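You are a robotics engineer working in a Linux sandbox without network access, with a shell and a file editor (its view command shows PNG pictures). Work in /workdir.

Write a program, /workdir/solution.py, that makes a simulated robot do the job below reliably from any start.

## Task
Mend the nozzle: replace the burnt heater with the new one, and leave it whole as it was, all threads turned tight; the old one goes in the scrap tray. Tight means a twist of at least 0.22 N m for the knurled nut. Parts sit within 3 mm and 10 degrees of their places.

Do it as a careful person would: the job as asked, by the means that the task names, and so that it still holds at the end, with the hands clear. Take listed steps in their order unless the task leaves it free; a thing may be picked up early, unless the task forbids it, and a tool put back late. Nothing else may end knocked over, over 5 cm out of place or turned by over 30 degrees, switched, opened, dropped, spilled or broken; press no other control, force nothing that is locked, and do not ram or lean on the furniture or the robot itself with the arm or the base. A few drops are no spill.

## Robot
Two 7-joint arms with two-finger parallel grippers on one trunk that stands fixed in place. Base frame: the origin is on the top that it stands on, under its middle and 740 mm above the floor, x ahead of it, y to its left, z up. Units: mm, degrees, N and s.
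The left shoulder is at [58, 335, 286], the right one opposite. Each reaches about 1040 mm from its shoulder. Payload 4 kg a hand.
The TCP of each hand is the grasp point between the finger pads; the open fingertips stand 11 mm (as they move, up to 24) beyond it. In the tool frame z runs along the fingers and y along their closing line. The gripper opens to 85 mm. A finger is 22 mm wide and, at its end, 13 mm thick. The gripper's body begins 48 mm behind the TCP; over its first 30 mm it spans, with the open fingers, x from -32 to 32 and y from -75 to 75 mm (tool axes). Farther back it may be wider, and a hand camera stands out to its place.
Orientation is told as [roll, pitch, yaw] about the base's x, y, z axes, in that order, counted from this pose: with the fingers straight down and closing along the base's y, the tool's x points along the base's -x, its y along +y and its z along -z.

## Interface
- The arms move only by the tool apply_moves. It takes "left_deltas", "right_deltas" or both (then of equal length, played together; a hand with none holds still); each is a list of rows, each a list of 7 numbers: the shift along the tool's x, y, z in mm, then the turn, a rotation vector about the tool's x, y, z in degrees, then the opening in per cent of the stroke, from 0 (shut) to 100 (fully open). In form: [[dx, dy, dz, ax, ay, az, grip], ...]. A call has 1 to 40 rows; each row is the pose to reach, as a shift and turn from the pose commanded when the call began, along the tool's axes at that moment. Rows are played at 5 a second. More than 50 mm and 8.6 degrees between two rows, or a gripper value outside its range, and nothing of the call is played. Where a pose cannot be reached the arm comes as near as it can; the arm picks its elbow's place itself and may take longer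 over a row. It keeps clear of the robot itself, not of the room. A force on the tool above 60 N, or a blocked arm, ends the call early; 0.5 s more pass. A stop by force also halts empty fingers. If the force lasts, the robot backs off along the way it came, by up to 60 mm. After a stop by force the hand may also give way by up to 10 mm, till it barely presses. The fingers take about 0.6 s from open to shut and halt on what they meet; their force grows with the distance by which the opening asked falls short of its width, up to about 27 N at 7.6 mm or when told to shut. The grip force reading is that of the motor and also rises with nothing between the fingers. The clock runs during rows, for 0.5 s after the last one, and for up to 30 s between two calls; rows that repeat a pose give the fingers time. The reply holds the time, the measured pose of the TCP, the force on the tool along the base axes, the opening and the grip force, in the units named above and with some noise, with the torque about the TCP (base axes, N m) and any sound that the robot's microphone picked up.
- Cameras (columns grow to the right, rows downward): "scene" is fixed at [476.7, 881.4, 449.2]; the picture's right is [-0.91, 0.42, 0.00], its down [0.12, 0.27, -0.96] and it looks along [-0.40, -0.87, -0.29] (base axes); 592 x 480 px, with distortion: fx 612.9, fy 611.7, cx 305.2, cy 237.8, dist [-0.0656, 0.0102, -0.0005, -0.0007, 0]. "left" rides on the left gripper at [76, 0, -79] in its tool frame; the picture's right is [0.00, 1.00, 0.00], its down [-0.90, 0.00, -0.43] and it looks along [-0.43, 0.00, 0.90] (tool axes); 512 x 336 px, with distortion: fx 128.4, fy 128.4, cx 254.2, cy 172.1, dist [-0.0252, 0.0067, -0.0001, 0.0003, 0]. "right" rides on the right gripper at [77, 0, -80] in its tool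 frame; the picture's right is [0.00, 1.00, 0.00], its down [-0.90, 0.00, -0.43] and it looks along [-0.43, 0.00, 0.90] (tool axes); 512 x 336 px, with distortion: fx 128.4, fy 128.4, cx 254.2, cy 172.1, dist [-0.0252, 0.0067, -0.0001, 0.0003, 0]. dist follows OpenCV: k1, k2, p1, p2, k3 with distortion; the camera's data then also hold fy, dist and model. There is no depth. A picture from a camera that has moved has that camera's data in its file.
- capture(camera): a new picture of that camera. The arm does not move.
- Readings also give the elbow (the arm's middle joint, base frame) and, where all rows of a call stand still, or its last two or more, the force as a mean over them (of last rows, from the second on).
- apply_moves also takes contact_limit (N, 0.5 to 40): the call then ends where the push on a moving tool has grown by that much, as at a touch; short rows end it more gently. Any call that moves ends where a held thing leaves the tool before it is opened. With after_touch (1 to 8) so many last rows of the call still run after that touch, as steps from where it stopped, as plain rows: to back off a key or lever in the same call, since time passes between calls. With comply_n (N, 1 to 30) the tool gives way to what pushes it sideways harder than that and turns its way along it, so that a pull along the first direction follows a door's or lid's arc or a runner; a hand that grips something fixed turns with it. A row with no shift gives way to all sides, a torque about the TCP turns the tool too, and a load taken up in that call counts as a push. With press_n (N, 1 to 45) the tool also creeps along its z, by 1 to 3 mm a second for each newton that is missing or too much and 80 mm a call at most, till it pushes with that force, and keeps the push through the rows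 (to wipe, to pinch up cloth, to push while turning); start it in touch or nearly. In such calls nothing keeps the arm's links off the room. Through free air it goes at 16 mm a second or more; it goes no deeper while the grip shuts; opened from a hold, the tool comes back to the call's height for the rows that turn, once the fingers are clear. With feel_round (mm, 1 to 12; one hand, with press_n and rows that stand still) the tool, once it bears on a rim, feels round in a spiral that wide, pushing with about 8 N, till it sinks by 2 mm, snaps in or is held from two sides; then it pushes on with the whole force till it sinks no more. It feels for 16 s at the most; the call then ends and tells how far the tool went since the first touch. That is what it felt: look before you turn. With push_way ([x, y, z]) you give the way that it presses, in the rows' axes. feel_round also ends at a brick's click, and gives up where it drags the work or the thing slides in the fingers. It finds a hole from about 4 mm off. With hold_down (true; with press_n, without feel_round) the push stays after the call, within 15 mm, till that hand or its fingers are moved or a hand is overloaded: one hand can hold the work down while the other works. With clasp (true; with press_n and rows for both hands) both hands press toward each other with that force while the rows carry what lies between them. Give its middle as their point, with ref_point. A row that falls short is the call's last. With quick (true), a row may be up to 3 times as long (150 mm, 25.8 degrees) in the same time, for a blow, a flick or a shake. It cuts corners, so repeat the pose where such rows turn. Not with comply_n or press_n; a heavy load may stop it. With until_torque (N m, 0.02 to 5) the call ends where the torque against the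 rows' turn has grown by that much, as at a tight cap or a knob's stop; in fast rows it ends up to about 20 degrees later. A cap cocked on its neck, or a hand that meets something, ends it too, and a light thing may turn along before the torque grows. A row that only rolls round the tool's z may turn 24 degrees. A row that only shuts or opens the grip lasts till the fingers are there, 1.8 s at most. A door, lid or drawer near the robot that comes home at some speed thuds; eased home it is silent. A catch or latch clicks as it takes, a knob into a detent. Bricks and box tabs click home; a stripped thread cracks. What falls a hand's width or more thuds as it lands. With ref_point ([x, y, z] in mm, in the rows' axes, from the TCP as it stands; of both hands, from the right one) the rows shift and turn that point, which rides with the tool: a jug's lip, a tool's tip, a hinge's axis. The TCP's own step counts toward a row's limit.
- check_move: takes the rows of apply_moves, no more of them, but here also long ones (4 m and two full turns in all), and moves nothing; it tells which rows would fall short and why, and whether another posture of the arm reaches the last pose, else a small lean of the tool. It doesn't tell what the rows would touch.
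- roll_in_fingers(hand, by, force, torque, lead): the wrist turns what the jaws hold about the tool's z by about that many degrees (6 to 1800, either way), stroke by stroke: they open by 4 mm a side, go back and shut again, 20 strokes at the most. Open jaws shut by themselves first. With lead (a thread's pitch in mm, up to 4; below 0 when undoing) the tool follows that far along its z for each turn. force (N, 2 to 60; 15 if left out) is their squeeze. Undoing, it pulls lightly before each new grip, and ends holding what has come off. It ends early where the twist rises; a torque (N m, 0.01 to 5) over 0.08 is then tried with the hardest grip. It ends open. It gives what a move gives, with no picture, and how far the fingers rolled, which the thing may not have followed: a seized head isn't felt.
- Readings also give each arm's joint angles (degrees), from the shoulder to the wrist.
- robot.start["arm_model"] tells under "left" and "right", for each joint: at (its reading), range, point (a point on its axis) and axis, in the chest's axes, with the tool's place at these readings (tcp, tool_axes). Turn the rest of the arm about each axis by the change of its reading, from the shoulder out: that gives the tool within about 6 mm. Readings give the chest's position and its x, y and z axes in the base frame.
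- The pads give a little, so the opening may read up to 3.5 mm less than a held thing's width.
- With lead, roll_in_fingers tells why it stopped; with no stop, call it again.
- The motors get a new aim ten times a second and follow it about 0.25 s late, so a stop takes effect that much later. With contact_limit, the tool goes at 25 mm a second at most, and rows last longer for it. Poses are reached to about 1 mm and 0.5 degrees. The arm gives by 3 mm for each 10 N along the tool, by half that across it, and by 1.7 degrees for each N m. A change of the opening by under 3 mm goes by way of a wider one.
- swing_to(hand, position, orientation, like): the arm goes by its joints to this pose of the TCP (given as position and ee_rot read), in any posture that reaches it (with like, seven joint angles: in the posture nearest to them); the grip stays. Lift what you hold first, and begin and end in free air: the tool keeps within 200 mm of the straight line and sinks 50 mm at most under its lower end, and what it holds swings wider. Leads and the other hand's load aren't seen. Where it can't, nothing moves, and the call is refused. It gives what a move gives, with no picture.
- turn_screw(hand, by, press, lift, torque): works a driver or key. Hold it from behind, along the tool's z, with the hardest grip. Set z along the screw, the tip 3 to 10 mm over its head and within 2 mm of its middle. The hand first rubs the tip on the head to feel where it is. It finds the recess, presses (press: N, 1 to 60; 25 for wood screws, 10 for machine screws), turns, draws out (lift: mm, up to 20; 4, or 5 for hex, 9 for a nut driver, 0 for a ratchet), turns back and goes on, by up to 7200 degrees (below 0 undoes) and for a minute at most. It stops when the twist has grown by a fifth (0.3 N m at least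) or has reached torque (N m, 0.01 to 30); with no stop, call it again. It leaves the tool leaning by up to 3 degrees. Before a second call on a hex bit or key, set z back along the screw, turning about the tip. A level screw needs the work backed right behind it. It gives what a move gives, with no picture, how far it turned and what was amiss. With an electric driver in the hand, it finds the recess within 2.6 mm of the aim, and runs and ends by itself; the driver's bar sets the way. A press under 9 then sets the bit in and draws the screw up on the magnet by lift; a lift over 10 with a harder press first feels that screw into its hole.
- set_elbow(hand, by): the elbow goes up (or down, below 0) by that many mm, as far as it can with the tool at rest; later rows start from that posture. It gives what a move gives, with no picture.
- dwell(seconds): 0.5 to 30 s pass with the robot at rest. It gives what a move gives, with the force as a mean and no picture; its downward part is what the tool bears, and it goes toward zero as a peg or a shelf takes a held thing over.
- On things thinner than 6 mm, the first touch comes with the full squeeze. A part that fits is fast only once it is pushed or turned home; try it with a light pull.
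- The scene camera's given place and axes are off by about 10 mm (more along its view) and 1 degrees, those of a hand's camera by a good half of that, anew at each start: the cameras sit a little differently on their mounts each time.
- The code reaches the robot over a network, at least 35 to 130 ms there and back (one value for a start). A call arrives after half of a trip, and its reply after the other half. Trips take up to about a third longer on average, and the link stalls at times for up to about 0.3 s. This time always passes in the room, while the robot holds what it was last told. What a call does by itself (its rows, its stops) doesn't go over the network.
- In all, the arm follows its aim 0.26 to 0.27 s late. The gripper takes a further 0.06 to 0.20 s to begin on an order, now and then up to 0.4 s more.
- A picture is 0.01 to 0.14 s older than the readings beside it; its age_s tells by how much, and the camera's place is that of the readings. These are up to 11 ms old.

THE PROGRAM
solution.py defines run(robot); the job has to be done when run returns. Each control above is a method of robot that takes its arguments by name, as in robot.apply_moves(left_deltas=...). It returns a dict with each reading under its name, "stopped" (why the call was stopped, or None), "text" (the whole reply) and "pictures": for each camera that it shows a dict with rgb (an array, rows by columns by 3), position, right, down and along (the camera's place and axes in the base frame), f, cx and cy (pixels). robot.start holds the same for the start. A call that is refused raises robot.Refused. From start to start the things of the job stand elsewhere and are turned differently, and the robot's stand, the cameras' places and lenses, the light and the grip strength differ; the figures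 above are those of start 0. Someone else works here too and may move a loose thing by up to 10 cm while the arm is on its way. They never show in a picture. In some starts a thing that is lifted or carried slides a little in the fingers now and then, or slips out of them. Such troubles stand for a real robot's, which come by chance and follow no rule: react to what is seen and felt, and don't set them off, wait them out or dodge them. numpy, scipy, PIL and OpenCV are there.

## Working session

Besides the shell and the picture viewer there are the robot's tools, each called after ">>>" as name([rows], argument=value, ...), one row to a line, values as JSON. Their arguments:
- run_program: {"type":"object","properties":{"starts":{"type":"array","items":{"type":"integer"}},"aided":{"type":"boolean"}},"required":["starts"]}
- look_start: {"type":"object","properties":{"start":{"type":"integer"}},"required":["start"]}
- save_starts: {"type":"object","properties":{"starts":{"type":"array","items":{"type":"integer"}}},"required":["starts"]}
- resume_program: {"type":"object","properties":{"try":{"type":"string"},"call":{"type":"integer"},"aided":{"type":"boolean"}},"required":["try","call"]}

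Start 0 reads:
time_s: 0.0
left_position: [349.7, 467.5, 364.4]
left_ee_rot: [0.0, 0.0, 0.0]
left_wrist_force: [0.2, -0.4, 0.5]
left_wrist_torque: [0.0, 0.0, 0.02]
left_grip_width: 85.3
left_finger_force: 0.0
left_joint angles: [-17.6, 0.9, 8.2, 95.1, -0.1, 84.0, -154.1]
left_elbow: [65.0, 334.6, 708.0]
right_position: [452.8, 80.8, 312.0]
right_ee_rot: [0.0, 0.0, 0.0]
right_wrist_force: [0.1, 0.9, 0.6]
right_wrist_torque: [0.01, -0.02, 0.0]
right_grip_width: 85.2
right_finger_force: 0.1
right_joint angles: [46.0, 37.1, -0.3, 52.9, 0.2, 90.0, 133.7]
right_elbow: [238.5, -151.3, 621.0]
chest position: [-0.1, 0.1, 285.7]
chest axes: [[1.0, -0.0002, 0.0], [0.0002, 1.0, 0.0], [0.0, 0.0, 1.0]]
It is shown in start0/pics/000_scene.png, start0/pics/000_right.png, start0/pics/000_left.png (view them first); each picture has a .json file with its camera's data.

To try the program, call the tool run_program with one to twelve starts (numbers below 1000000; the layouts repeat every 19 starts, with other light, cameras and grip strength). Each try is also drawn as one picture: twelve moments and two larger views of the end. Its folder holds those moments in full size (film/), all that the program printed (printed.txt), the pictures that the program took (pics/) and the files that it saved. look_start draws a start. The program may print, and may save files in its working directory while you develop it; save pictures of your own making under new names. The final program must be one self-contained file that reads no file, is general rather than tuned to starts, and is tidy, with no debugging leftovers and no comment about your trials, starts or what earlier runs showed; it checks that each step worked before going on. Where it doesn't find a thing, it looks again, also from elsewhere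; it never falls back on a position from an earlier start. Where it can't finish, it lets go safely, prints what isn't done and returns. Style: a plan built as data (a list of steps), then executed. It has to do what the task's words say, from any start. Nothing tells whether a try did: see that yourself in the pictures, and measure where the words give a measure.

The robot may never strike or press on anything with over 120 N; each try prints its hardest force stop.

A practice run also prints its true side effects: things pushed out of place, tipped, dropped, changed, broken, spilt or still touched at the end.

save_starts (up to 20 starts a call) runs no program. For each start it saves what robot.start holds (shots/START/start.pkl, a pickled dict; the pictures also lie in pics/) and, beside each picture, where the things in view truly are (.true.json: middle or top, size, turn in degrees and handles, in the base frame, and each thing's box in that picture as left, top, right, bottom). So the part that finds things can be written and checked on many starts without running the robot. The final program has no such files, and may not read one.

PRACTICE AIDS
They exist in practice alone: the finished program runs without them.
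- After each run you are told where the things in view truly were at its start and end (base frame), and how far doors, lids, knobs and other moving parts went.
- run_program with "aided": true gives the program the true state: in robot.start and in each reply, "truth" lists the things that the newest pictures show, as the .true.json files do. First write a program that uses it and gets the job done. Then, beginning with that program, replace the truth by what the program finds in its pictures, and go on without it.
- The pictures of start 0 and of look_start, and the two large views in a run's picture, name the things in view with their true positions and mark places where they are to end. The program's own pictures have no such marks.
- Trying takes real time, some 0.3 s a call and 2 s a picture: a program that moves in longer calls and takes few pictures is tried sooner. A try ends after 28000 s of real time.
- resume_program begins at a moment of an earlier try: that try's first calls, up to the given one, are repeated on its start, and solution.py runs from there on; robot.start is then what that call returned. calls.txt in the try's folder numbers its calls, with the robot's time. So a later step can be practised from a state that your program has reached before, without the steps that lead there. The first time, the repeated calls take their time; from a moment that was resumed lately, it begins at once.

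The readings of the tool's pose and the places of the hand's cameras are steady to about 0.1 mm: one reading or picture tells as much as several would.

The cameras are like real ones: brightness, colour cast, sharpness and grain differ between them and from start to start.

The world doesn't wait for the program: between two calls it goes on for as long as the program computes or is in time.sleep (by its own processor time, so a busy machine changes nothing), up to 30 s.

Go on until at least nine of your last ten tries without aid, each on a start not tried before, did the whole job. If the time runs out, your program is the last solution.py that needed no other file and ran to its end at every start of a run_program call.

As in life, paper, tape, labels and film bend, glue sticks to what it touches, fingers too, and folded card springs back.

```bash
cd /workdir; ls -laR . | head -50; cat start0/pics/*.json; nproc; python3 -V
```

```text
.:
total 16
drwxr-xr-x  4 agent agent 4096 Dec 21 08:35 .
drwxr-xr-x 22 root  root  4096 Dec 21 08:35 ..
drwxr-xr-x  2 agent agent 4096 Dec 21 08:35 pics
drwxr-xr-x  3 agent agent 4096 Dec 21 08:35 start0

./pics:
total 8
drwxr-xr-x 2 agent agent 4096 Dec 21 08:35 .
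drwxr-xr-x 4 agent agent 4096 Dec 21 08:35 ..

./start0:
total 12
drwxr-xr-x 3 agent agent 4096 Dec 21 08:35 .
drwxr-xr-x 4 agent agent 4096 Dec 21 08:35 ..
drwxr-xr-x 2 agent agent 4096 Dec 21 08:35 pics

./start0/pics:
total 744
drwxr-xr-x 2 agent agent   4096 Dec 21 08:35 .
drwxr-xr-x 3 agent agent   4096 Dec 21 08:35 ..
-rw-r--r-- 1 agent agent    268 Jan  1  1970 000_left.json
-rw-r--r-- 1 agent agent 203714 Jan  1  1970 000_left.png
-rw-r--r-- 1 agent agent    268 Jan  1  1970 000_right.json
-rw-r--r-- 1 agent agent 195920 Jan  1  1970 000_right.png
-rw-r--r-- 1 agent agent    275 Jan  1  1970 000_scene.json
-rw-r--r-- 1 agent agent 339606 Jan  1  1970 000_scene.png
{"position": [273.5, 467.2, 444.1], "right": [-0.0007, 1.0, -0.0], "down": [0.9031, 0.0006, 0.4295], "along": [0.4295, 0.0002, -0.9031], "f": 128.4, "cx": 254.2, "cy": 172.1, "fy": 128.4, "dist": [-0.0252, 0.0067, -0.0001, 0.0003, 0], "model": "radial", "age_s": 0.11}{"position": [376.3, 80.7, 391.6], "right": [-0.001, 1.0, -0.0001], "down": [0.903, 0.0009, 0.4296], "along": [0.4296, 0.0003, -0.903], "f": 128.4, "cx": 254.2, "cy": 172.1, "fy": 128.4, "dist": [-0.0252, 0.0067, -0.0001, 0.0003, 0], "model": "radial", "age_s": 0.105}{"position": [476.7, 881.4, 449.2], "right": [-0.9081, 0.4187, 0.0], "down": [0.1222, 0.2651, -0.9564], "along": [-0.4005, -0.8685, -0.2919], "f": 612.9, "cx": 305.2, "cy": 237.8, "fy": 611.7, "dist": [-0.0656, 0.0102, -0.0005, -0.0007, 0], "model": "radial", "age_s": 0.091}2
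Python 3.13.15
```

View /workdir/start0/pics/000_scene.png

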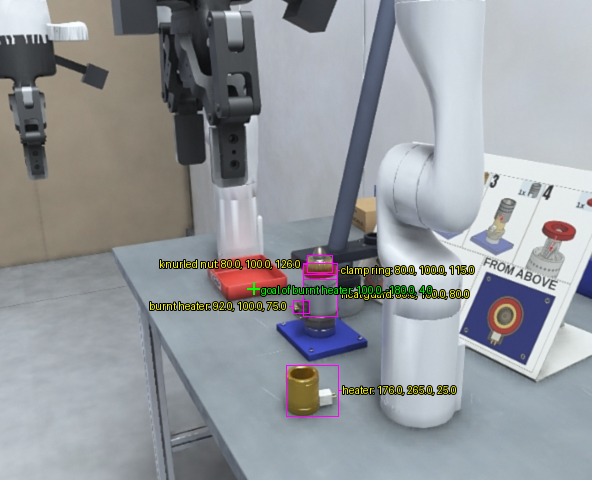

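View /workdir/start0/pics/000_right.png

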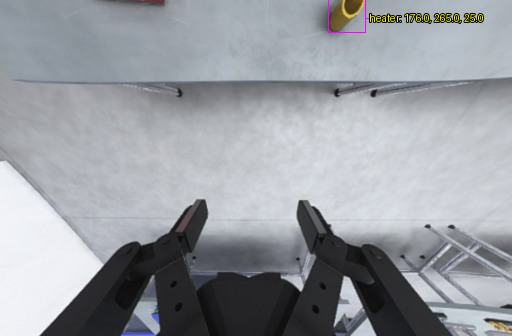

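View /workdir/start0/pics/000_left.png

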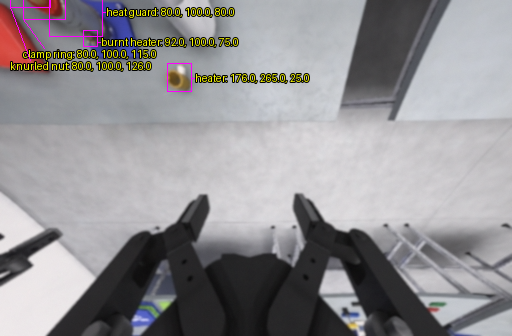

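>>> save_starts(starts=[0,1,2,3,4,5,6,7,8,9,10,11,12,13,14,15,16,17,18])

```text
shots/0: start.pkl, pics/000_scene.true.json, pics/000_right.true.json, pics/000_left.true.json
shots/1: start.pkl, pics/000_scene.true.json, pics/000_right.true.json, pics/000_left.true.json
shots/2: start.pkl, pics/000_scene.true.json, pics/000_right.true.json, pics/000_left.true.json
shots/3: start.pkl, pics/000_scene.true.json, pics/000_right.true.json, pics/000_left.true.json
shots/4: start.pkl, pics/000_scene.true.json, pics/000_right.true.json, pics/000_left.true.json
shots/5: start.pkl, pics/000_scene.true.json, pics/000_right.true.json, pics/000_left.true.json
shots/6: start.pkl, pics/000_scene.true.json, pics/000_right.true.json, pics/000_left.true.json
shots/7: start.pkl, pics/000_scene.true.json, pics/000_right.true.json, pics/000_left.true.json
shots/8: start.pkl, pics/000_scene.true.json, pics/000_right.true.json, pics/000_left.true.json
shots/9: start.pkl, pics/000_scene.true.json, pics/000_right.true.json, pics/000_left.true.json
shots/10: start.pkl, pics/000_scene.true.json, pics/000_right.true.json, pics/000_left.true.json
shots/11: start.pkl, pics/000_scene.true.json, pics/000_right.true.json, pics/000_left.true.json
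shots/12: start.pkl, pics/000_scene.true.json, pics/000_right.true.json, pics/000_left.true.json
shots/13: start.pkl, pics/000_scene.true.json, pics/000_right.true.json, pics/000_left.true.json
shots/14: start.pkl, pics/000_scene.true.json, pics/000_right.true.json, pics/000_left.true.json
shots/15: start.pkl, pics/000_scene.true.json, pics/000_right.true.json, pics/000_left.true.json
shots/16: start.pkl, pics/000_scene.true.json, pics/000_right.true.json, pics/000_left.true.json
shots/17: start.pkl, pics/000_scene.true.json, pics/000_right.true.json, pics/000_left.true.json
shots/18: start.pkl, pics/000_scene.true.json, pics/000_right.true.json, pics/000_left.true.json
```

>>> look_start(start=1)

```text
time_s: 0.0
left_position: [376.0, -12.3, 442.1]
left_ee_rot: [0.0, 0.0, 0.0]
left_wrist_force: [-0.7, 0.4, -0.4]
left_wrist_torque: [0.03, 0.02, 0.0]
left_grip_width: 85.0
left_finger_force: 0.1
left_joint angles: [48.5, 22.4, 2.6, 53.4, -1.0, 104.2, 133.6]
left_elbow: [171.1, 211.4, 675.6]
right_position: [370.8, -505.6, 413.5]
right_ee_rot: [0.0, 0.0, 0.0]
right_wrist_force: [0.3, 0.3, 0.8]
right_wrist_torque: [0.03, 0.0, 0.01]
right_grip_width: 85.3
right_finger_force: 0.1
right_joint angles: [-2.7, 5.8, 31.0, 81.6, -3.0, 93.5, -146.6]
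right_elbow: [106.7, -336.8, 704.7]
chest position: [-0.1, 0.1, 285.9]
chest axes: [[1.0, 0.0, 0.0], [0.0, 1.0, 0.0], [0.0, 0.0, 1.0]]
pictures: runs/002_start1/pics/000_scene.png, runs/002_start1/pics/000_right.png, runs/002_start1/pics/000_left.png
```

```bash
cd /workdir; for i in 0 1; do for c in scene left right; do echo $i $c; cat shots/$i/pics/000_$c.true.json; echo; done; done; python3 -c "
import pickle
d=pickle.load(open('shots/0/start.pkl','rb'))
for k,v in d.items():
    if k=='pictures':
        for c,p in v.items(): print(c,{a:(b if a!='rgb' else b.shape) for a,b in p.items()})
    else: print(k,':',v)
"; ls shots/0/pics
```

```text
0 scene
{"time_s": 0.0, "things": [{"name": "heater", "centre": [176.0, 265.0, 25.0], "size": [41.0, 64.0, 50.0], "yaw": -102.0, "tilt": 0, "foot_top_z": [0.0, 50.0], "box": [286, 365, 338, 416]}, {"name": "heat guard", "centre": [80.0, 100.0, 80.0], "size": [52.0, 52.0, 60.0], "yaw": 90.0, "tilt": 0, "foot_top_z": [50.0, 110.0], "box": [303, 274, 337, 316]}, {"name": "clamp ring", "centre": [80.0, 100.0, 115.0], "size": [52.0, 52.0, 9.0], "yaw": 90.0, "tilt": 0, "foot_top_z": [110.0, 119.0], "box": [303, 263, 337, 279]}, {"name": "knurled nut", "centre": [80.0, 100.0, 126.0], "size": [37.0, 37.0, 15.0], "yaw": 90.0, "tilt": 0, "foot_top_z": [119.0, 134.0], "box": [307, 255, 332, 272]}, {"name": "burnt heater", "centre": [92.0, 100.0, 75.0], "size": [41.0, 64.0, 50.0], "yaw": 90.0, "tilt": 0, "foot_top_z": [50.0, 100.0], "box": [293, 300, 309, 313]}, {"name": "scrap tray", "top": [100.0, -180.0, 4.0], "size": [142.0, 112.0], "yaw": 87.0}]}
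0 left
{"time_s": 0.0, "things": [{"name": "heater", "centre": [176.0, 265.0, 25.0], "size": [41.0, 64.0, 50.0], "yaw": -102.0, "tilt": 0, "foot_top_z": [0.0, 50.0], "box": [167, 63, 191, 91]}, {"name": "heat guard", "centre": [80.0, 100.0, 80.0], "size": [52.0, 52.0, 60.0], "yaw": 90.0, "tilt": 0, "foot_top_z": [50.0, 110.0], "box": [49, -8, 102, 36]}, {"name": "clamp ring", "centre": [80.0, 100.0, 115.0], "size": [52.0, 52.0, 9.0], "yaw": 90.0, "tilt": 0, "foot_top_z": [110.0, 119.0], "box": [23, -11, 65, 19]}, {"name": "knurled nut", "centre": [80.0, 100.0, 126.0], "size": [37.0, 37.0, 15.0], "yaw": 90.0, "tilt": 0, "foot_top_z": [119.0, 134.0], "box": [10, -13, 50, 7]}, {"name": "burnt heater", "centre": [92.0, 100.0, 75.0], "size": [41.0, 64.0, 50.0], "yaw": 90.0, "tilt": 0, "foot_top_z": [50.0, 100.0], "box": [83, 30, 97, 46]}, {"name": "scrap tray", "top": [100.0, -180.0, 4.0], "size": [142.0, 112.0], "yaw": 87.0}]}
0 right
{"time_s": 0.0, "things": [{"name": "heater", "centre": [176.0, 265.0, 25.0], "size": [41.0, 64.0, 50.0], "yaw": -102.0, "tilt": 0, "foot_top_z": [0.0, 50.0], "box": [328, -1, 365, 32]}, {"name": "heat guard", "centre": [80.0, 100.0, 80.0], "size": [52.0, 52.0, 60.0], "yaw": 90.0, "tilt": 0, "foot_top_z": [50.0, 110.0]}, {"name": "clamp ring", "centre": [80.0, 100.0, 115.0], "size": [52.0, 52.0, 9.0], "yaw": 90.0, "tilt": 0, "foot_top_z": [110.0, 119.0]}, {"name": "knurled nut", "centre": [80.0, 100.0, 126.0], "size": [37.0, 37.0, 15.0], "yaw": 90.0, "tilt": 0, "foot_top_z": [119.0, 134.0]}, {"name": "burnt heater", "centre": [92.0, 100.0, 75.0], "size": [41.0, 64.0, 50.0], "yaw": 90.0, "tilt": 0, "foot_top_z": [50.0, 100.0]}, {"name": "scrap tray", "top": [100.0, -180.0, 4.0], "size": [142.0, 112.0], "yaw": 87.0}]}
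1 scene
{"time_s": 0.0, "things": [{"name": "heater", "centre": [197.0, -363.0, 25.0], "size": [41.0, 64.0, 50.0], "yaw": -19.0, "tilt": 0, "foot_top_z": [0.0, 50.0], "box": [353, 259, 378, 284]}, {"name": "heat guard", "centre": [170.0, -150.0, 80.0], "size": [52.0, 52.0, 60.0], "yaw": -90.0, "tilt": 0, "foot_top_z": [50.0, 110.0], "box": [298, 260, 315, 289]}, {"name": "clamp ring", "centre": [170.0, -150.0, 115.0], "size": [52.0, 52.0, 9.0], "yaw": -90.0, "tilt": 0, "foot_top_z": [110.0, 119.0], "box": [298, 252, 316, 263]}, {"name": "knurled nut", "centre": [170.0, -150.0, 126.0], "size": [37.0, 37.0, 15.0], "yaw": -90.0, "tilt": 0, "foot_top_z": [119.0, 134.0], "box": [302, 246, 318, 257]}, {"name": "burnt heater", "centre": [158.0, -150.0, 75.0], "size": [41.0, 64.0, 50.0], "yaw": -90.0, "tilt": 0, "foot_top_z": [50.0, 100.0]}, {"name": "scrap tray", "top": [150.0, 130.0, 4.0], "size": [142.0, 112.0], "yaw": -93.0}, {"name": "leaflet", "centre": [411.0, -65.0, 133.0], "size": [420.0, 193.0, 265.0], "yaw": -91.0, "tilt": 0, "foot_top_z": [0.0, 265.0], "box": [110, 165, 298, 325]}]}
1 left
{"time_s": 0.0, "things": [{"name": "heater", "centre": [197.0, -363.0, 25.0], "size": [41.0, 64.0, 50.0], "yaw": -19.0, "tilt": 0, "foot_top_z": [0.0, 50.0], "box": [135, 66, 160, 86]}, {"name": "heat guard", "centre": [170.0, -150.0, 80.0], "size": [52.0, 52.0, 60.0], "yaw": -90.0, "tilt": 0, "foot_top_z": [50.0, 110.0], "box": [197, 49, 216, 73]}, {"name": "clamp ring", "centre": [170.0, -150.0, 115.0], "size": [52.0, 52.0, 9.0], "yaw": -90.0, "tilt": 0, "foot_top_z": [110.0, 119.0], "box": [187, 38, 209, 67]}, {"name": "knurled nut", "centre": [170.0, -150.0, 126.0], "size": [37.0, 37.0, 15.0], "yaw": -90.0, "tilt": 0, "foot_top_z": [119.0, 134.0], "box": [187, 39, 205, 62]}, {"name":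 "burnt heater", "centre": [158.0, -150.0, 75.0], "size": [41.0, 64.0, 50.0], "yaw": -90.0, "tilt": 0, "foot_top_z": [50.0, 100.0]}, {"name": "scrap tray", "top": [150.0, 130.0, 4.0], "size": [142.0, 112.0], "yaw": -93.0}, {"name": "leaflet", "centre": [411.0, -65.0, 133.0], "size": [420.0, 193.0, 265.0], "yaw": -91.0, "tilt": 0, "foot_top_z": [0.0, 265.0], "box": [142, 114, 320, 191]}]}
1 right
{"time_s": 0.0, "things": [{"name": "heater", "centre": [197.0, -363.0, 25.0], "size": [41.0, 64.0, 50.0], "yaw": -19.0, "tilt": 0, "foot_top_z": [0.0, 50.0], "box": [288, 68, 313, 89]}, {"name": "heat guard", "centre": [170.0, -150.0, 80.0], "size": [52.0, 52.0, 60.0], "yaw": -90.0, "tilt": 0, "foot_top_z": [50.0, 110.0], "box": [371, 42, 403, 76]}, {"name": "clamp ring", "centre": [170.0, -150.0, 115.0], "size": [52.0, 52.0, 9.0], "yaw": -90.0, "tilt": 0, "foot_top_z": [110.0, 119.0], "box": [391, 37, 419, 69]}, {"name": "knurled nut", "centre": [170.0, -150.0, 126.0], "size": [37.0, 37.0, 15.0], "yaw": -90.0, "tilt": 0, "foot_top_z": [119.0, 134.0], "box": [399, 38, 427, 64]}, {"name": "burnt heater", "centre": [158.0, -150.0, 75.0], "size": [41.0, 64.0, 50.0], "yaw": -90.0, "tilt": 0, "foot_top_z": [50.0, 100.0], "box": [383, 41, 396, 52]}, {"name": "scrap tray", "top": [150.0, 130.0, 4.0], "size": [142.0, 112.0], "yaw": -93.0}, {"name": "leaflet", "centre": [411.0, -65.0, 133.0], "size": [420.0, 193.0, 265.0], "yaw": -91.0, "tilt": 0, "foot_top_z": [0.0, 265.0], "box": [307, 116, 535, 202]}]}
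stopped : None
text : time_s: 0.0
left_position: [349.7, 467.5, 364.4]
left_ee_rot: [0.0, 0.0, 0.0]
left_wrist_force: [0.2, -0.4, 0.5]
left_wrist_torque: [0.0, 0.0, 0.02]
left_grip_width: 85.3
left_finger_force: 0.0
left_joint angles: [-17.6, 0.9, 8.2, 95.1, -0.1, 84.0, -154.1]
left_elbow: [65.0, 334.6, 708.0]
right_position: [452.8, 80.8, 312.0]
right_ee_rot: [0.0, 0.0, 0.0]
right_wrist_force: [0.1, 0.9, 0.6]
right_wrist_torque: [0.01, -0.02, 0.0]
right_grip_width: 85.2
right_finger_force: 0.1
right_joint angles: [46.0, 37.1, -0.3, 52.9, 0.2, 90.0, 133.7]
right_elbow: [238.5, -151.3, 621.0]
chest position: [-0.1, 0.1, 285.7]
chest axes: [[1.0, -0.0002, 0.0], [0.0002, 1.0, 0.0], [0.0, 0.0, 1.0]]
time_s : 0.0
left_position : [349.7, 467.5, 364.4]
left_ee_rot : [0.0, 0.0, 0.0]
left_wrist_force : [0.2, -0.4, 0.5]
left_wrist_torque : [0.0, 0.0, 0.02]
left_grip_width : 85.3
left_finger_force : 0.0
left_joint angles : [-17.6, 0.9, 8.2, 95.1, -0.1, 84.0, -154.1]
left_elbow : [65.0, 334.6, 708.0]
right_position : [452.8, 80.8, 312.0]
right_ee_rot : [0.0, 0.0, 0.0]
right_wrist_force : [0.1, 0.9, 0.6]
right_wrist_torque : [0.01, -0.02, 0.0]
right_grip_width : 85.2
right_finger_force : 0.1
right_joint angles : [46.0, 37.1, -0.3, 52.9, 0.2, 90.0, 133.7]
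right_elbow : [238.5, -151.3, 621.0]
chest position : [-0.1, 0.1, 285.7]
chest axes : [[1.0, -0.0002, 0.0], [0.0002, 1.0, 0.0], [0.0, 0.0, 1.0]]
scene {'position': array([476.7, 881.4, 449.2]), 'right': array([-0.9081,  0.4187,  0.    ]), 'down': array([ 0.1222,  0.2651, -0.9564]), 'along': array([-0.4005, -0.8685, -0.2919]), 'f': 612.9, 'cx': 305.2, 'cy': 237.8, 'fy': 611.7, 'dist': array([-0.0656,  0.0102, -0.0005, -0.0007,  0.    ]), 'model': 'radial', 'age_s': 0.091, 'rgb': (480, 592, 3)}
right {'position': array([376.3,  80.7, 391.6]), 'right': array([-1.e-03,  1.e+00, -1.e-04]), 'down': array([9.030e-01, 9.000e-04, 4.296e-01]), 'along': array([ 4.296e-01,  3.000e-04, -9.030e-01]), 'f': 128.4, 'cx': 254.2, 'cy': 172.1, 'fy': 128.4, 'dist': array([-0.0252,  0.0067, -0.0001,  0.0003,  0.    ]), 'model': 'radial', 'age_s': 0.105, 'rgb': (336, 512, 3)}
left {'position': array([273.5, 467.2, 444.1]), 'right': array([-7.e-04,  1.e+00, -0.e+00]), 'down': array([9.031e-01, 6.000e-04, 4.295e-01]), 'along': array([ 4.295e-01,  2.000e-04, -9.031e-01]), 'f': 128.4, 'cx': 254.2, 'cy': 172.1, 'fy': 128.4, 'dist': array([-0.0252,  0.0067, -0.0001,  0.0003,  0.    ]), 'model': 'radial', 'age_s': 0.11, 'rgb': (336, 512, 3)}
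arm_model : {'left': {'at': [-17.6, 0.87, 8.25, 95.11, -0.13, 84.02, -154.12], 'range': [[-175.0, 175.0], [-126.0, 126.0], [-175.0, 175.0], [2.0, 145.0], [-175.0, 175.0], [-117.0, 117.0], [-175.0, 175.0]], 'point': [[60.0, 330.0, -128.3], [58.4, 335.1, 0.0], [59.5, 342.2, 210.4], [65.3, 337.4, 420.7], [254.6, 422.1, 399.0], [349.5, 467.9, 388.0], [349.6, 467.7, 220.5]], 'axis': [[0.0, 0.0, -1.0], [-0.3024, 0.9532, 0.0], [0.0145, 0.0046, 0.9999], [-0.436, 0.9, 0.0022], [0.895, 0.4338, -0.1041], [-0.4362, 0.8999, -0.0001], [0.0, 0.0, -1.0]], 'slides': [False, False, False, False, False, False, False], 'tcp': [349.6, 467.7, 78.5], 'tool_axes': [[-1.0, 0.0003, 0.0], [0.0003, 1.0, 0.0], [0.0, 0.0, -1.0]]}, 'right': {'at': [46.03, 37.11, -0.27, 52.86, 0.16, 90.03, 133.74], 'range': [[-175.0, 175.0], [-126.0, 126.0], [-175.0, 175.0], [2.0, 145.0], [-175.0, 175.0], [-117.0, 117.0], [-175.0, 175.0]], 'point': [[60.0, -330.0, -128.3], [63.9, -333.7, 0.0], [156.6, -246.8, 167.8], [240.1, -151.0, 335.6], [379.6, 3.9, 335.7], [452.8, 80.6, 335.8], [452.7, 80.7, 168.3]], 'axis': [[0.0, 0.0, 1.0], [-0.7197, 0.6943, 0.0], [-0.4189, -0.4343, -0.7975], [-0.7223, 0.6915, 0.0029], [-0.6915, -0.7223, -0.0005], [-0.7223, 0.6915, 0.0], [-0.0001, -0.0001, 1.0]], 'slides': [False, False, False, False, False, False, False], 'tcp': [452.7, 80.7, 26.3], 'tool_axes': [[-1.0, 0.0002, -0.0001], [0.0002, 1.0, 0.0001], [0.0001, 0.0001, -1.0]]}}
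000_left.json
000_left.png
000_left.true.json
000_right.json
000_right.png
000_right.true.json
000_scene.json
000_scene.png
000_scene.true.json
```

```bash
cd /workdir; python3 -c "
import pickle,numpy as np
from PIL import Image
ims=[pickle.load(open(f'shots/{i}/start.pkl','rb'))['pictures']['scene']['rgb'] for i in range(19)]
print([i.shape for i in ims])
for k in range(0,19,6):
    W=Image.new('RGB',(592*3,480*2))
    for j,im in enumerate(ims[k:k+6]): W.paste(Image.fromarray(im),((j%3)*592,(j//3)*480))
    W.save(f'/tmp/sheet{k//6}.png')
"
```

```text
[(480, 592, 3), (480, 592, 3), (480, 592, 3), (480, 592, 3), (480, 592, 3), (480, 592, 3), (480, 592, 3), (480, 592, 3), (480, 592, 3), (480, 592, 3), (480, 592, 3), (480, 592, 3), (480, 592, 3), (480, 592, 3), (480, 592, 3), (480, 592, 3), (480, 592, 3), (480, 592, 3), (480, 592, 3)]
```

View /tmp/sheet0.png

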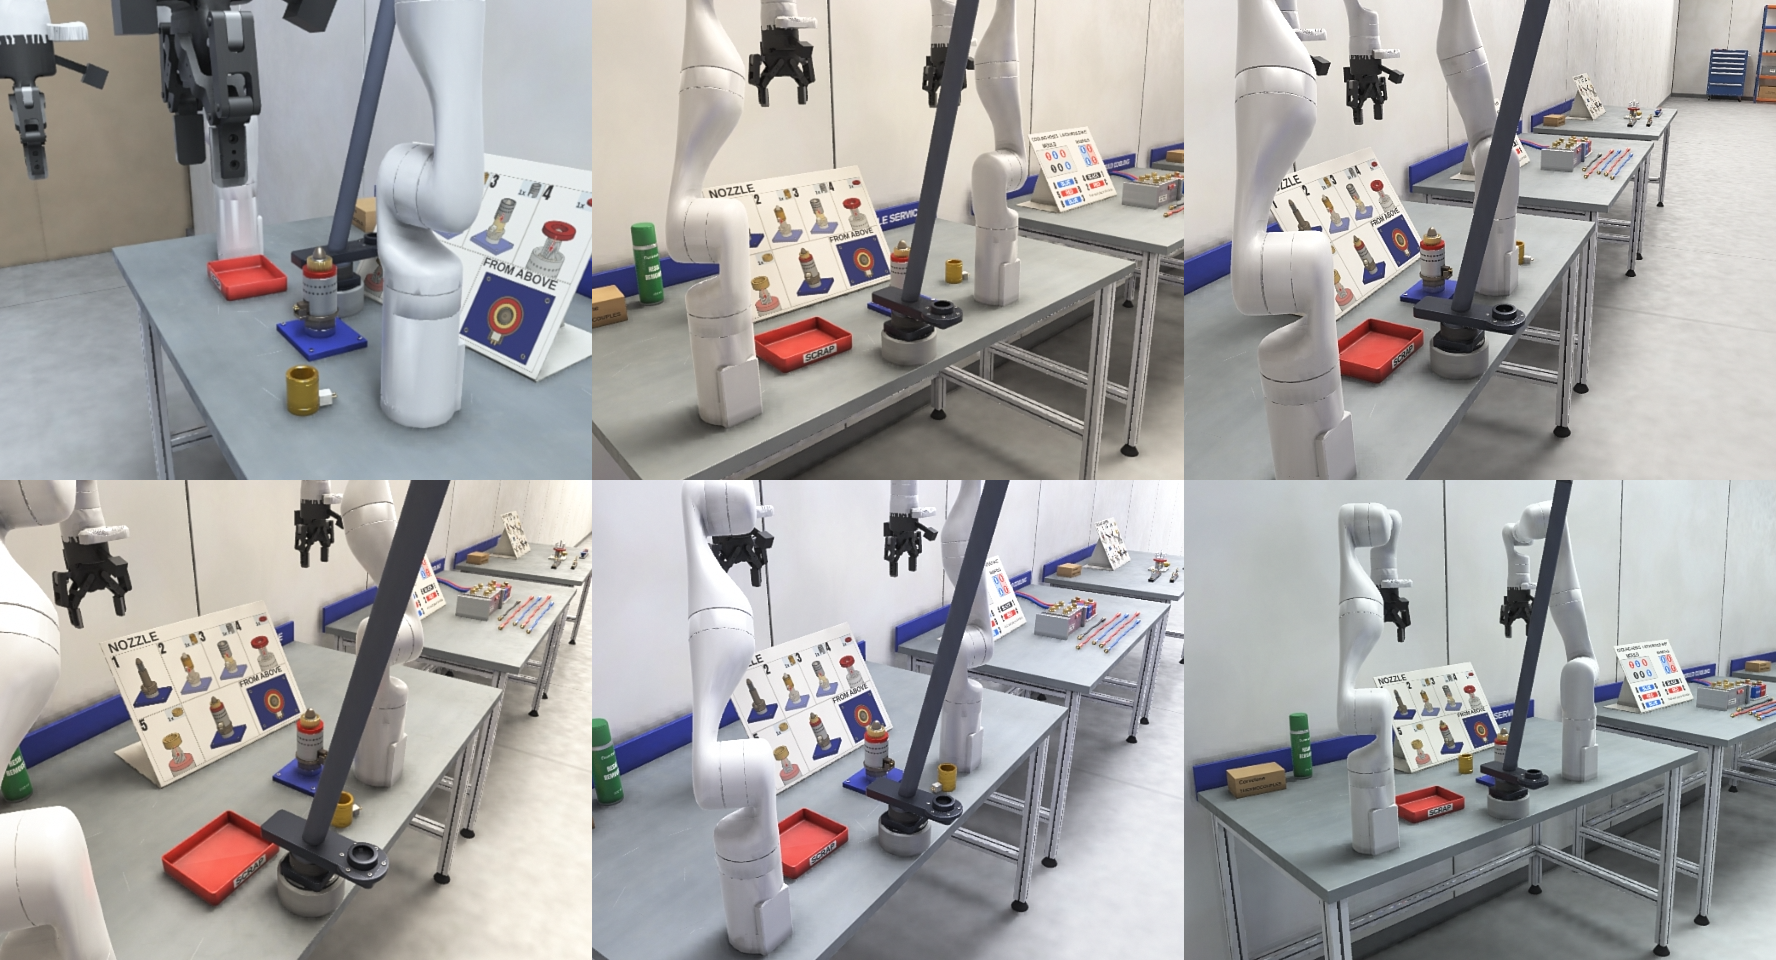

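View /tmp/sheet1.png

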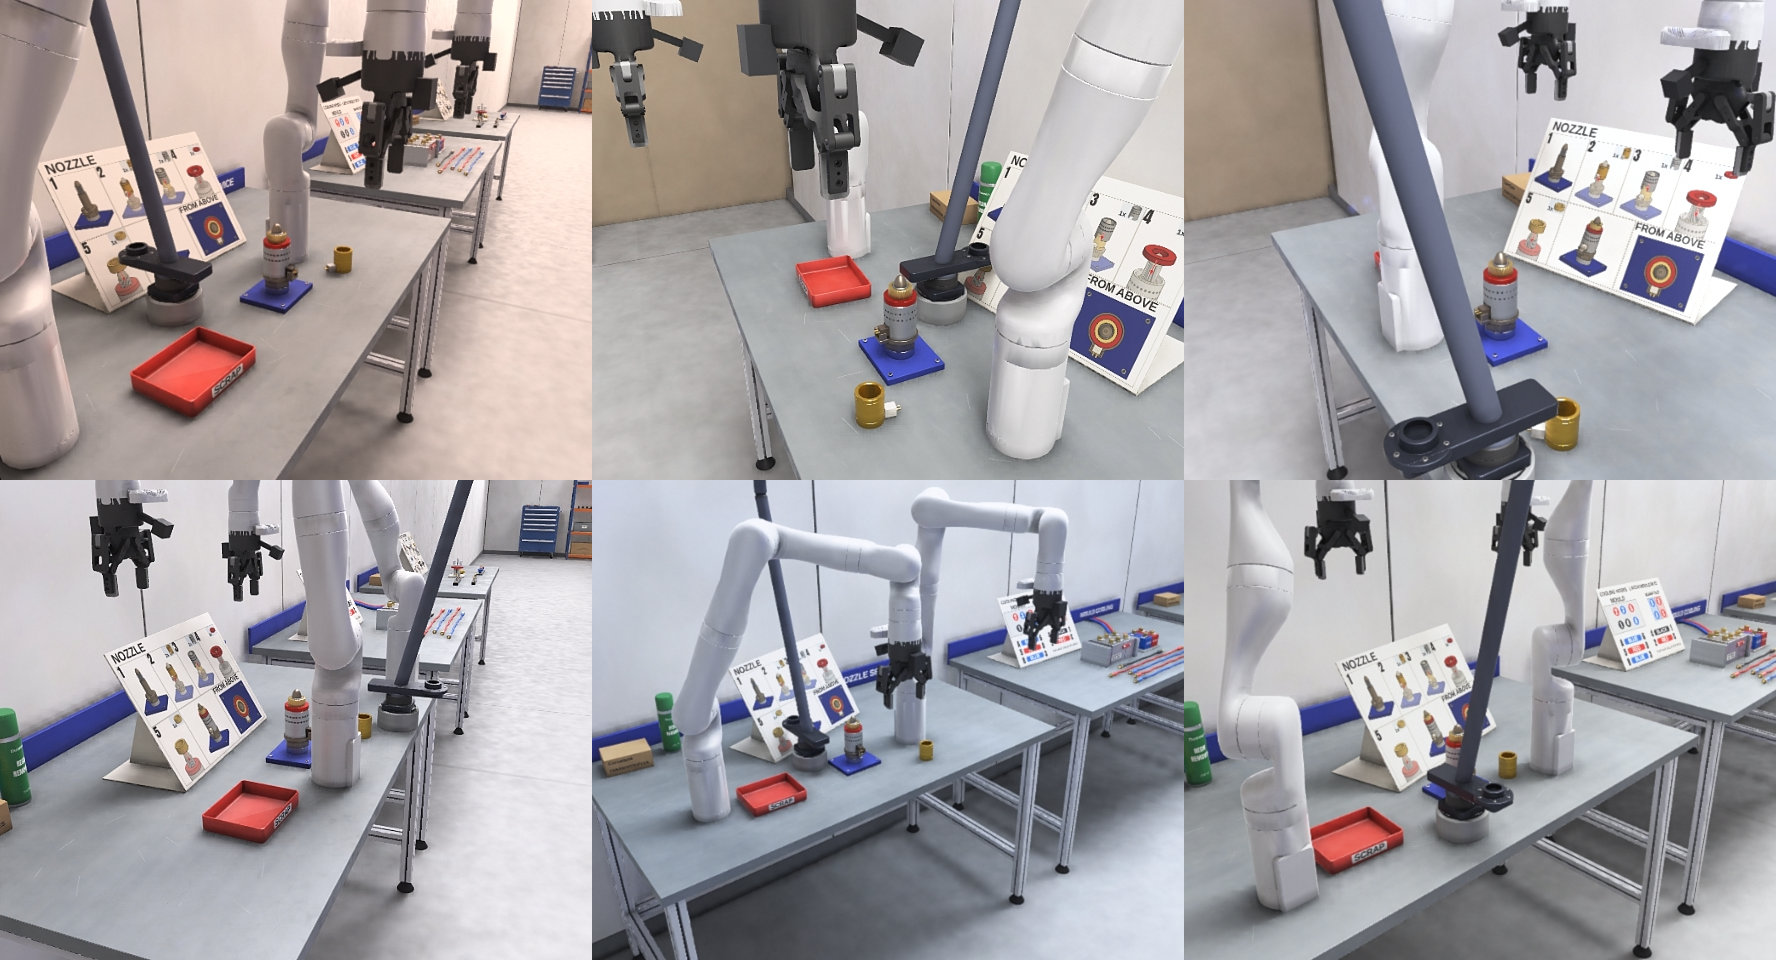

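View /tmp/sheet2.png

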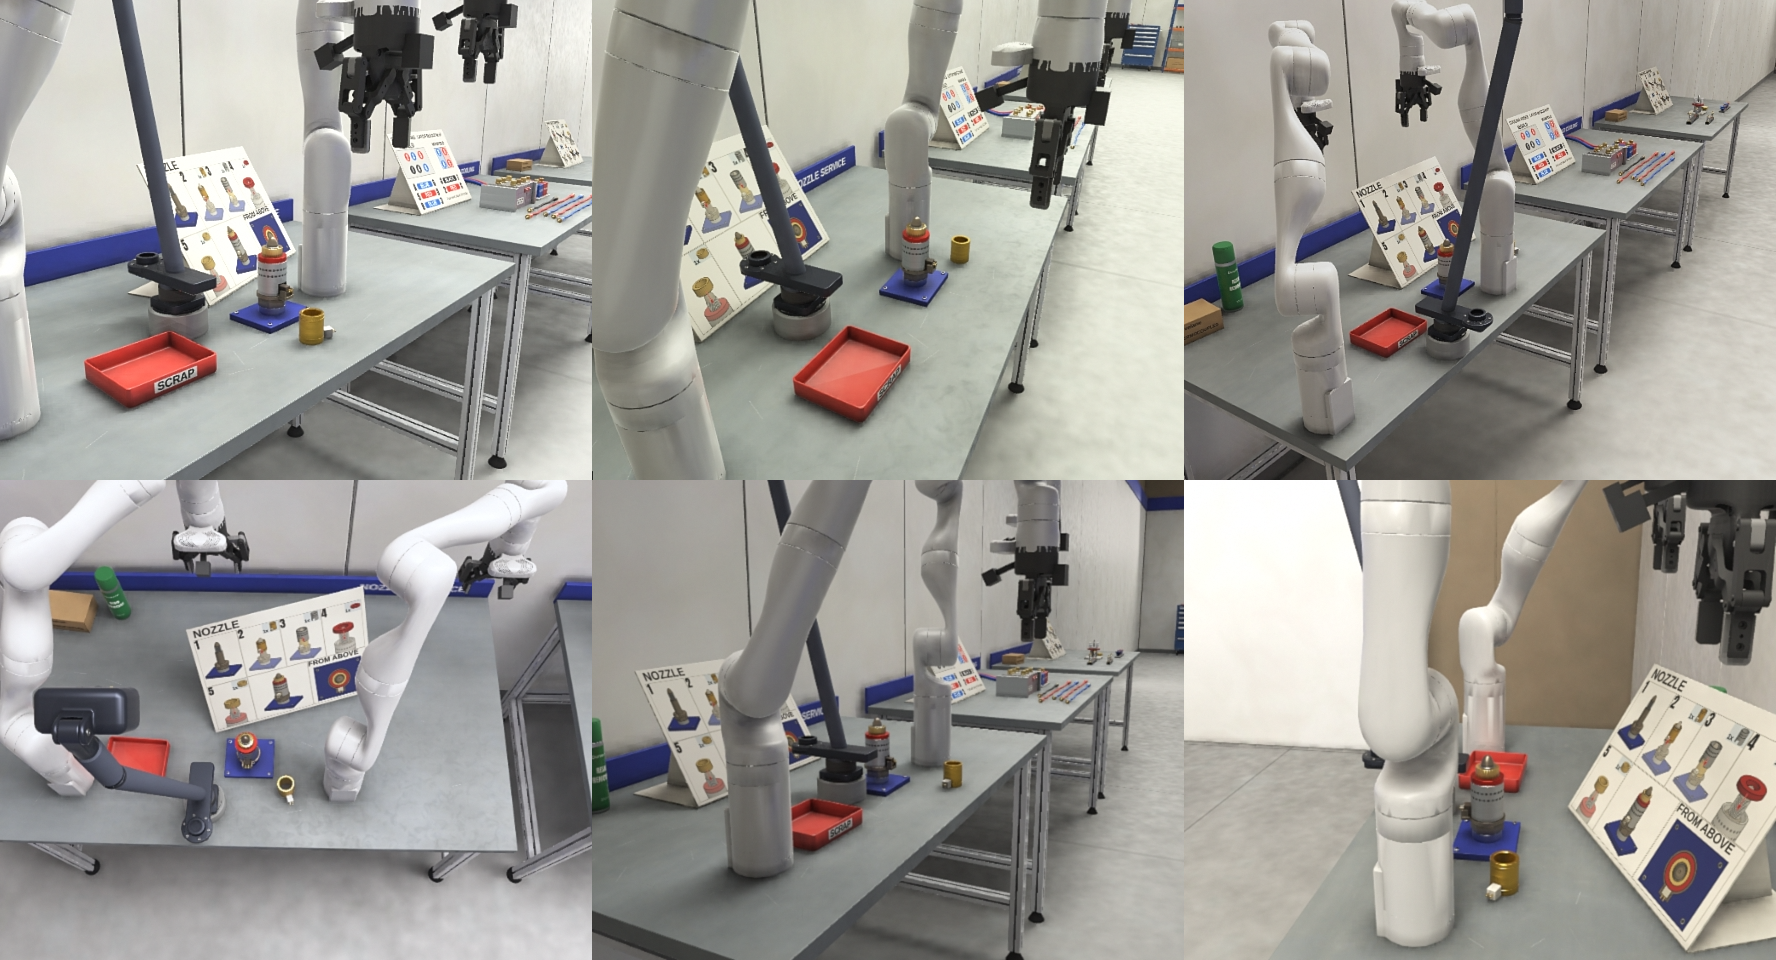

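```bash
cd /workdir; python3 -c "
import pickle,json,numpy as np
for i in range(19):
    d=pickle.load(open(f'shots/{i}/start.pkl','rb'))
    T={}
    for c in ['scene','left','right']:
        for t in json.load(open(f'shots/{i}/pics/000_{c}.true.json'))['things']: T[t['name']]=t
    g=lambda n:(T[n].get('centre',T[n].get('top')),T[n]['yaw']) if n in T else None
    print(i,'nut',g('knurled nut'),'old',g('burnt heater'),'new',g('heater'),'tray',g('scrap tray'),'leaf',g('leaflet'), set(T)-{'knurled nut','burnt heater','heater','scrap tray','leaflet','clamp ring','heat guard'})
    print('    L',d['left_position'],d['left_ee_rot'],'R',d['right_position'],d['right_ee_rot'],'cam',d['pictures']['scene']['position'],d['pictures']['scene']['f'], d['chest position'], d['arm_model']['left']['point'][0])
"
```

```text
0 nut ([80.0, 100.0, 126.0], 90.0) old ([92.0, 100.0, 75.0], 90.0) new ([176.0, 265.0, 25.0], -102.0) tray ([100.0, -180.0, 4.0], 87.0) leaf None set()
    L [349.7, 467.5, 364.4] [0.0, 0.0, 0.0] R [452.8, 80.8, 312.0] [0.0, 0.0, 0.0] cam [476.7 881.4 449.2] 612.9 [-0.1, 0.1, 285.7] [60.0, 330.0, -128.3]
1 nut ([170.0, -150.0, 126.0], -90.0) old ([158.0, -150.0, 75.0], -90.0) new ([197.0, -363.0, 25.0], -19.0) tray ([150.0, 130.0, 4.0], -93.0) leaf ([411.0, -65.0, 133.0], -91.0) set()
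    L [376.0, -12.3, 442.1] [0.0, 0.0, 0.0] R [370.8, -505.6, 413.5] [0.0, 0.0, 0.0] cam [-725.5  706.5  504.4] 612.9 [-0.1, 0.1, 285.9] [60.0, 330.0, -128.3]
2 nut ([170.0, -250.0, 126.0], -90.0) old ([158.0, -250.0, 75.0], -90.0) new ([55.0, -498.0, 25.0], -82.0) tray ([150.0, 30.0, 15.0], -93.0) leaf ([387.0, -261.0, 133.0], -89.0) {'resin remover can'}
    L [369.5, -70.9, 386.1] [0.0, 0.0, 0.0] R [435.3, -454.8, 340.5] [0.0, -0.1, 0.1] cam [-382.8  844.9  547.9] 612.9 [0.1, -0.1, 285.7] [60.0, 330.0, -128.3]
3 nut ([170.0, -250.0, 126.0], -90.0) old ([158.0, -250.0, 75.0], -90.0) new ([41.0, -173.0, 25.0], -24.0) tray ([150.0, 30.0, 4.0], -93.0) leaf ([442.0, -266.0, 133.0], -99.0) {'resin remover can'}
    L [537.2, -84.4, 312.2] [-0.1, 0.0, 0.1] R [425.1, -651.3, 338.2] [-0.1, -0.1, 0.0] cam [-284.3  435.1  565.5] 487.7 [-0.0, -0.0, 285.9] [60.0, 330.0, -128.3]
4 nut ([170.0, -150.0, 126.0], -90.0) old ([158.0, -150.0, 75.0], -90.0) new ([33.0, -206.0, 25.0], 161.0) tray ([150.0, 130.0, 4.0], -93.0) leaf ([397.0, -192.0, 133.0], -93.0) set()
    L [455.0, -65.7, 420.9] [0.0, 0.0, 0.0] R [370.0, -563.8, 382.9] [0.0, 0.0, 0.0] cam [-515.8  812.5  702.2] 612.9 [0.1, 0.1, 285.9] [60.0, 330.0, -128.3]
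5 nut ([170.0, -150.0, 126.0], -90.0) old ([158.0, -150.0, 75.0], -90.0) new ([318.0, -136.0, 25.0], 57.0) tray ([150.0, 130.0, 4.0], -93.0) leaf ([519.0, -203.0, 133.0], -83.0) {'resin remover can'}
    L [459.3, 17.6, 381.2] [0.0, 0.0, 0.1] R [423.4, -462.5, 368.1] [0.0, 0.0, 0.0] cam [-981.8  955.2  541.4] 612.9 [-0.0, 0.0, 285.8] [60.0, 330.0, -128.3]
6 nut ([130.0, 150.0, 126.0], 90.0) old ([142.0, 150.0, 75.0], 90.0) new ([192.0, 312.0, 25.0], -40.0) tray ([150.0, -130.0, 15.0], 87.0) leaf None set()
    L [390.9, 490.3, 344.0] [0.0, 0.0, 0.0] R [376.1, 5.9, 312.0] [0.0, 0.0, 0.0] cam [ 559.5 -588.   466.1] 483.5 [-0.0, -0.0, 285.9] [60.0, 330.0, -128.3]
7 nut ([130.0, 100.0, 126.0], 90.0) old ([142.0, 100.0, 75.0], 90.0) new ([219.0, 216.0, 25.0], -99.0) tray ([150.0, -180.0, 4.0], 87.0) leaf None set()
    L [319.6, 330.3, 402.2] [0.0, 0.0, 0.0] R [459.6, -14.0, 384.8] [0.0, 0.0, 0.0] cam [468.5 790.8 535.7] 545.1 [0.1, 0.0, 285.8] [60.0, 330.0, -128.3]
8 nut ([170.0, 250.0, 126.0], -90.0) old ([158.0, 250.0, 75.0], -90.0) new ([106.0, 26.0, 25.0], -134.0) tray ([150.0, 530.0, 15.0], -93.0) leaf ([494.0, 342.0, 133.0], -74.0) {'resin remover can'}
    L [404.9, 470.9, 339.2] [0.0, 0.0, 0.0] R [371.5, 59.3, 312.1] [0.0, 0.0, 0.0] cam [-255.7 -431.2  517.2] 579.6 [-0.1, 0.2, 285.7] [60.0, 330.0, -128.3]
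9 nut ([170.0, 250.0, 126.0], -90.0) old ([158.0, 250.0, 75.0], -90.0) new ([72.0, 104.0, 25.0], 134.0) tray ([150.0, 530.0, 4.0], -93.0) leaf ([410.0, 283.0, 133.0], -89.0) {'resin remover can'}
    L [397.2, 485.1, 392.3] [0.0, 0.0, 0.0] R [372.8, 50.4, 312.1] [0.0, 0.0, 0.0] cam [-260.9 1395.8  560.7] 612.9 [0.0, -0.1, 285.9] [60.0, 330.0, -128.3]
10 nut ([80.0, 100.0, 126.0], 90.0) old ([92.0, 100.0, 75.0], 90.0) new ([178.0, 289.0, 25.0], -127.0) tray ([100.0, -180.0, 4.0], 87.0) leaf None set()
    L [397.0, 509.3, 359.8] [0.0, 0.0, 0.0] R [373.3, 45.7, 311.9] [0.0, 0.0, 0.0] cam [1371.7 -791.5  856.2] 612.9 [0.2, -0.0, 285.8] [60.0, 330.0, -128.3]
11 nut ([120.0, -100.0, 126.0], -90.0) old ([108.0, -100.0, 75.0], -90.0) new ([105.0, -234.0, 25.0], 46.0) tray ([100.0, 180.0, 4.0], -93.0) leaf ([344.0, -180.0, 133.0], -75.0) set()
    L [376.1, -15.8, 442.0] [0.0, 0.0, 0.0] R [316.5, -480.5, 422.6] [0.0, 0.0, 0.1] cam [-747.1  696.   616.4] 612.9 [-0.1, -0.1, 285.7] [60.0, 330.0, -128.3]
12 nut ([80.0, 150.0, 126.0], 90.0) old ([92.0, 150.0, 75.0], 90.0) new ([202.0, 128.0, 25.0], 153.0) tray ([100.0, -130.0, 4.0], 87.0) leaf None set()
    L [317.1, 441.3, 433.3] [0.0, 0.0, 0.0] R [375.8, 19.8, 344.8] [0.0, 0.0, 0.0] cam [ 722.3 -562.7  398.3] 572.1 [0.0, -0.0, 285.7] [60.0, 330.0, -128.3]
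13 nut ([130.0, 200.0, 126.0], 90.0) old ([142.0, 200.0, 75.0], 90.0) new ([171.0, 355.0, 25.0], -155.0) tray ([150.0, -80.0, 15.0], 87.0) leaf None set()
    L [392.1, 534.6, 359.1] [0.0, 0.0, 0.0] R [376.2, 16.8, 312.2] [0.1, 0.0, 0.0] cam [ 452.3 -579.3  516.7] 478.1 [0.1, -0.0, 285.8] [60.0, 330.0, -128.3]
14 nut ([170.0, -250.0, 126.0], -90.0) old None new ([135.0, -548.0, 25.0], -22.0) tray ([150.0, 30.0, 4.0], -93.0) leaf ([383.0, -387.0, 133.0], -87.0) {'resin remover can'}
    L [457.0, -50.8, 368.2] [0.0, 0.0, 0.0] R [423.4, -462.2, 408.4] [-0.1, -0.1, 0.0] cam [-701.5  987.5  785.4] 612.9 [0.2, 0.0, 285.9] [60.0, 330.0, -128.3]
15 nut ([120.0, -100.0, 126.0], -90.0) old ([108.0, -100.0, 75.0], -90.0) new ([32.0, -197.0, 25.0], -70.0) tray ([100.0, 180.0, 4.0], -93.0) leaf ([343.0, -181.0, 133.0], -72.0) set()
    L [373.4, -47.2, 442.1] [-0.1, 0.0, 0.0] R [409.3, -631.3, 339.7] [0.0, 0.0, 0.0] cam [-396.7 -239.3 1462.4] 612.9 [0.1, 0.2, 285.9] [60.0, 330.0, -128.3]
16 nut ([30.0, 100.0, 126.0], 90.0) old ([42.0, 100.0, 75.0], 90.0) new ([173.0, 166.0, 25.0], -7.0) tray ([50.0, -180.0, 4.0], 87.0) leaf None set()
    L [316.1, 333.9, 418.0] [0.0, 0.0, 0.0] R [372.0, 54.7, 340.2] [0.0, 0.0, 0.0] cam [  632.2 -1016.3   401.9] 612.9 [0.0, -0.1, 285.7] [60.0, 330.0, -128.3]
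17 nut ([120.0, -100.0, 126.0], -90.0) old ([108.0, -100.0, 75.0], -90.0) new ([156.0, -241.0, 25.0], -24.0) tray ([100.0, 180.0, 4.0], -93.0) leaf ([412.0, -119.0, 133.0], -70.0) set()
    L [374.7, -34.4, 442.2] [0.0, 0.0, 0.0] R [357.5, -473.7, 399.4] [0.0, 0.0, 0.0] cam [ 231.4 -973.   465.9] 612.9 [0.1, -0.0, 285.7] [60.0, 330.0, -128.3]
18 nut ([230.0, -250.0, 126.0], 90.0) old ([242.0, -250.0, 75.0], 90.0) new ([354.0, 26.0, 25.0], 2.0) tray ([250.0, -530.0, 15.0], 87.0) leaf None set()
    L [458.0, -43.4, 381.8] [0.0, 0.0, 0.0] R [394.6, -540.1, 386.7] [0.0, 0.0, 0.0] cam [ 546.1 -225.1 1059. ] 389.8 [-0.0, -0.1, 285.8] [60.0, 330.0, -128.3]
```

```bash
cd /workdir; python3 -c "
import pickle,numpy as np
from PIL import Image
g=lambda i,c='scene':Image.fromarray(pickle.load(open(f'shots/{i}/start.pkl','rb'))['pictures'][c]['rgb'])
W=Image.new('RGB',(1800,1000))
W.paste(g(7).crop((250,260,370,440)).resize((600,900),Image.LANCZOS),(0,0))
W.paste(g(8).crop((320,110,570,330)).resize((1125,990),Image.LANCZOS),(620,0))
W.save('/tmp/a.png')
W=Image.new('RGB',(1800,1000))
W.paste(g(17).crop((380,180,592,480)).resize((706,1000),Image.LANCZOS),(0,0))
W.paste(g(12).crop((220,220,350,355)).resize((910,945),Image.LANCZOS),(720,0))
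W.save('/tmp/b.png')
g(18).resize((1184,960),Image.LANCZOS).save('/tmp/c.png')
"
```

```text
(no output)
```

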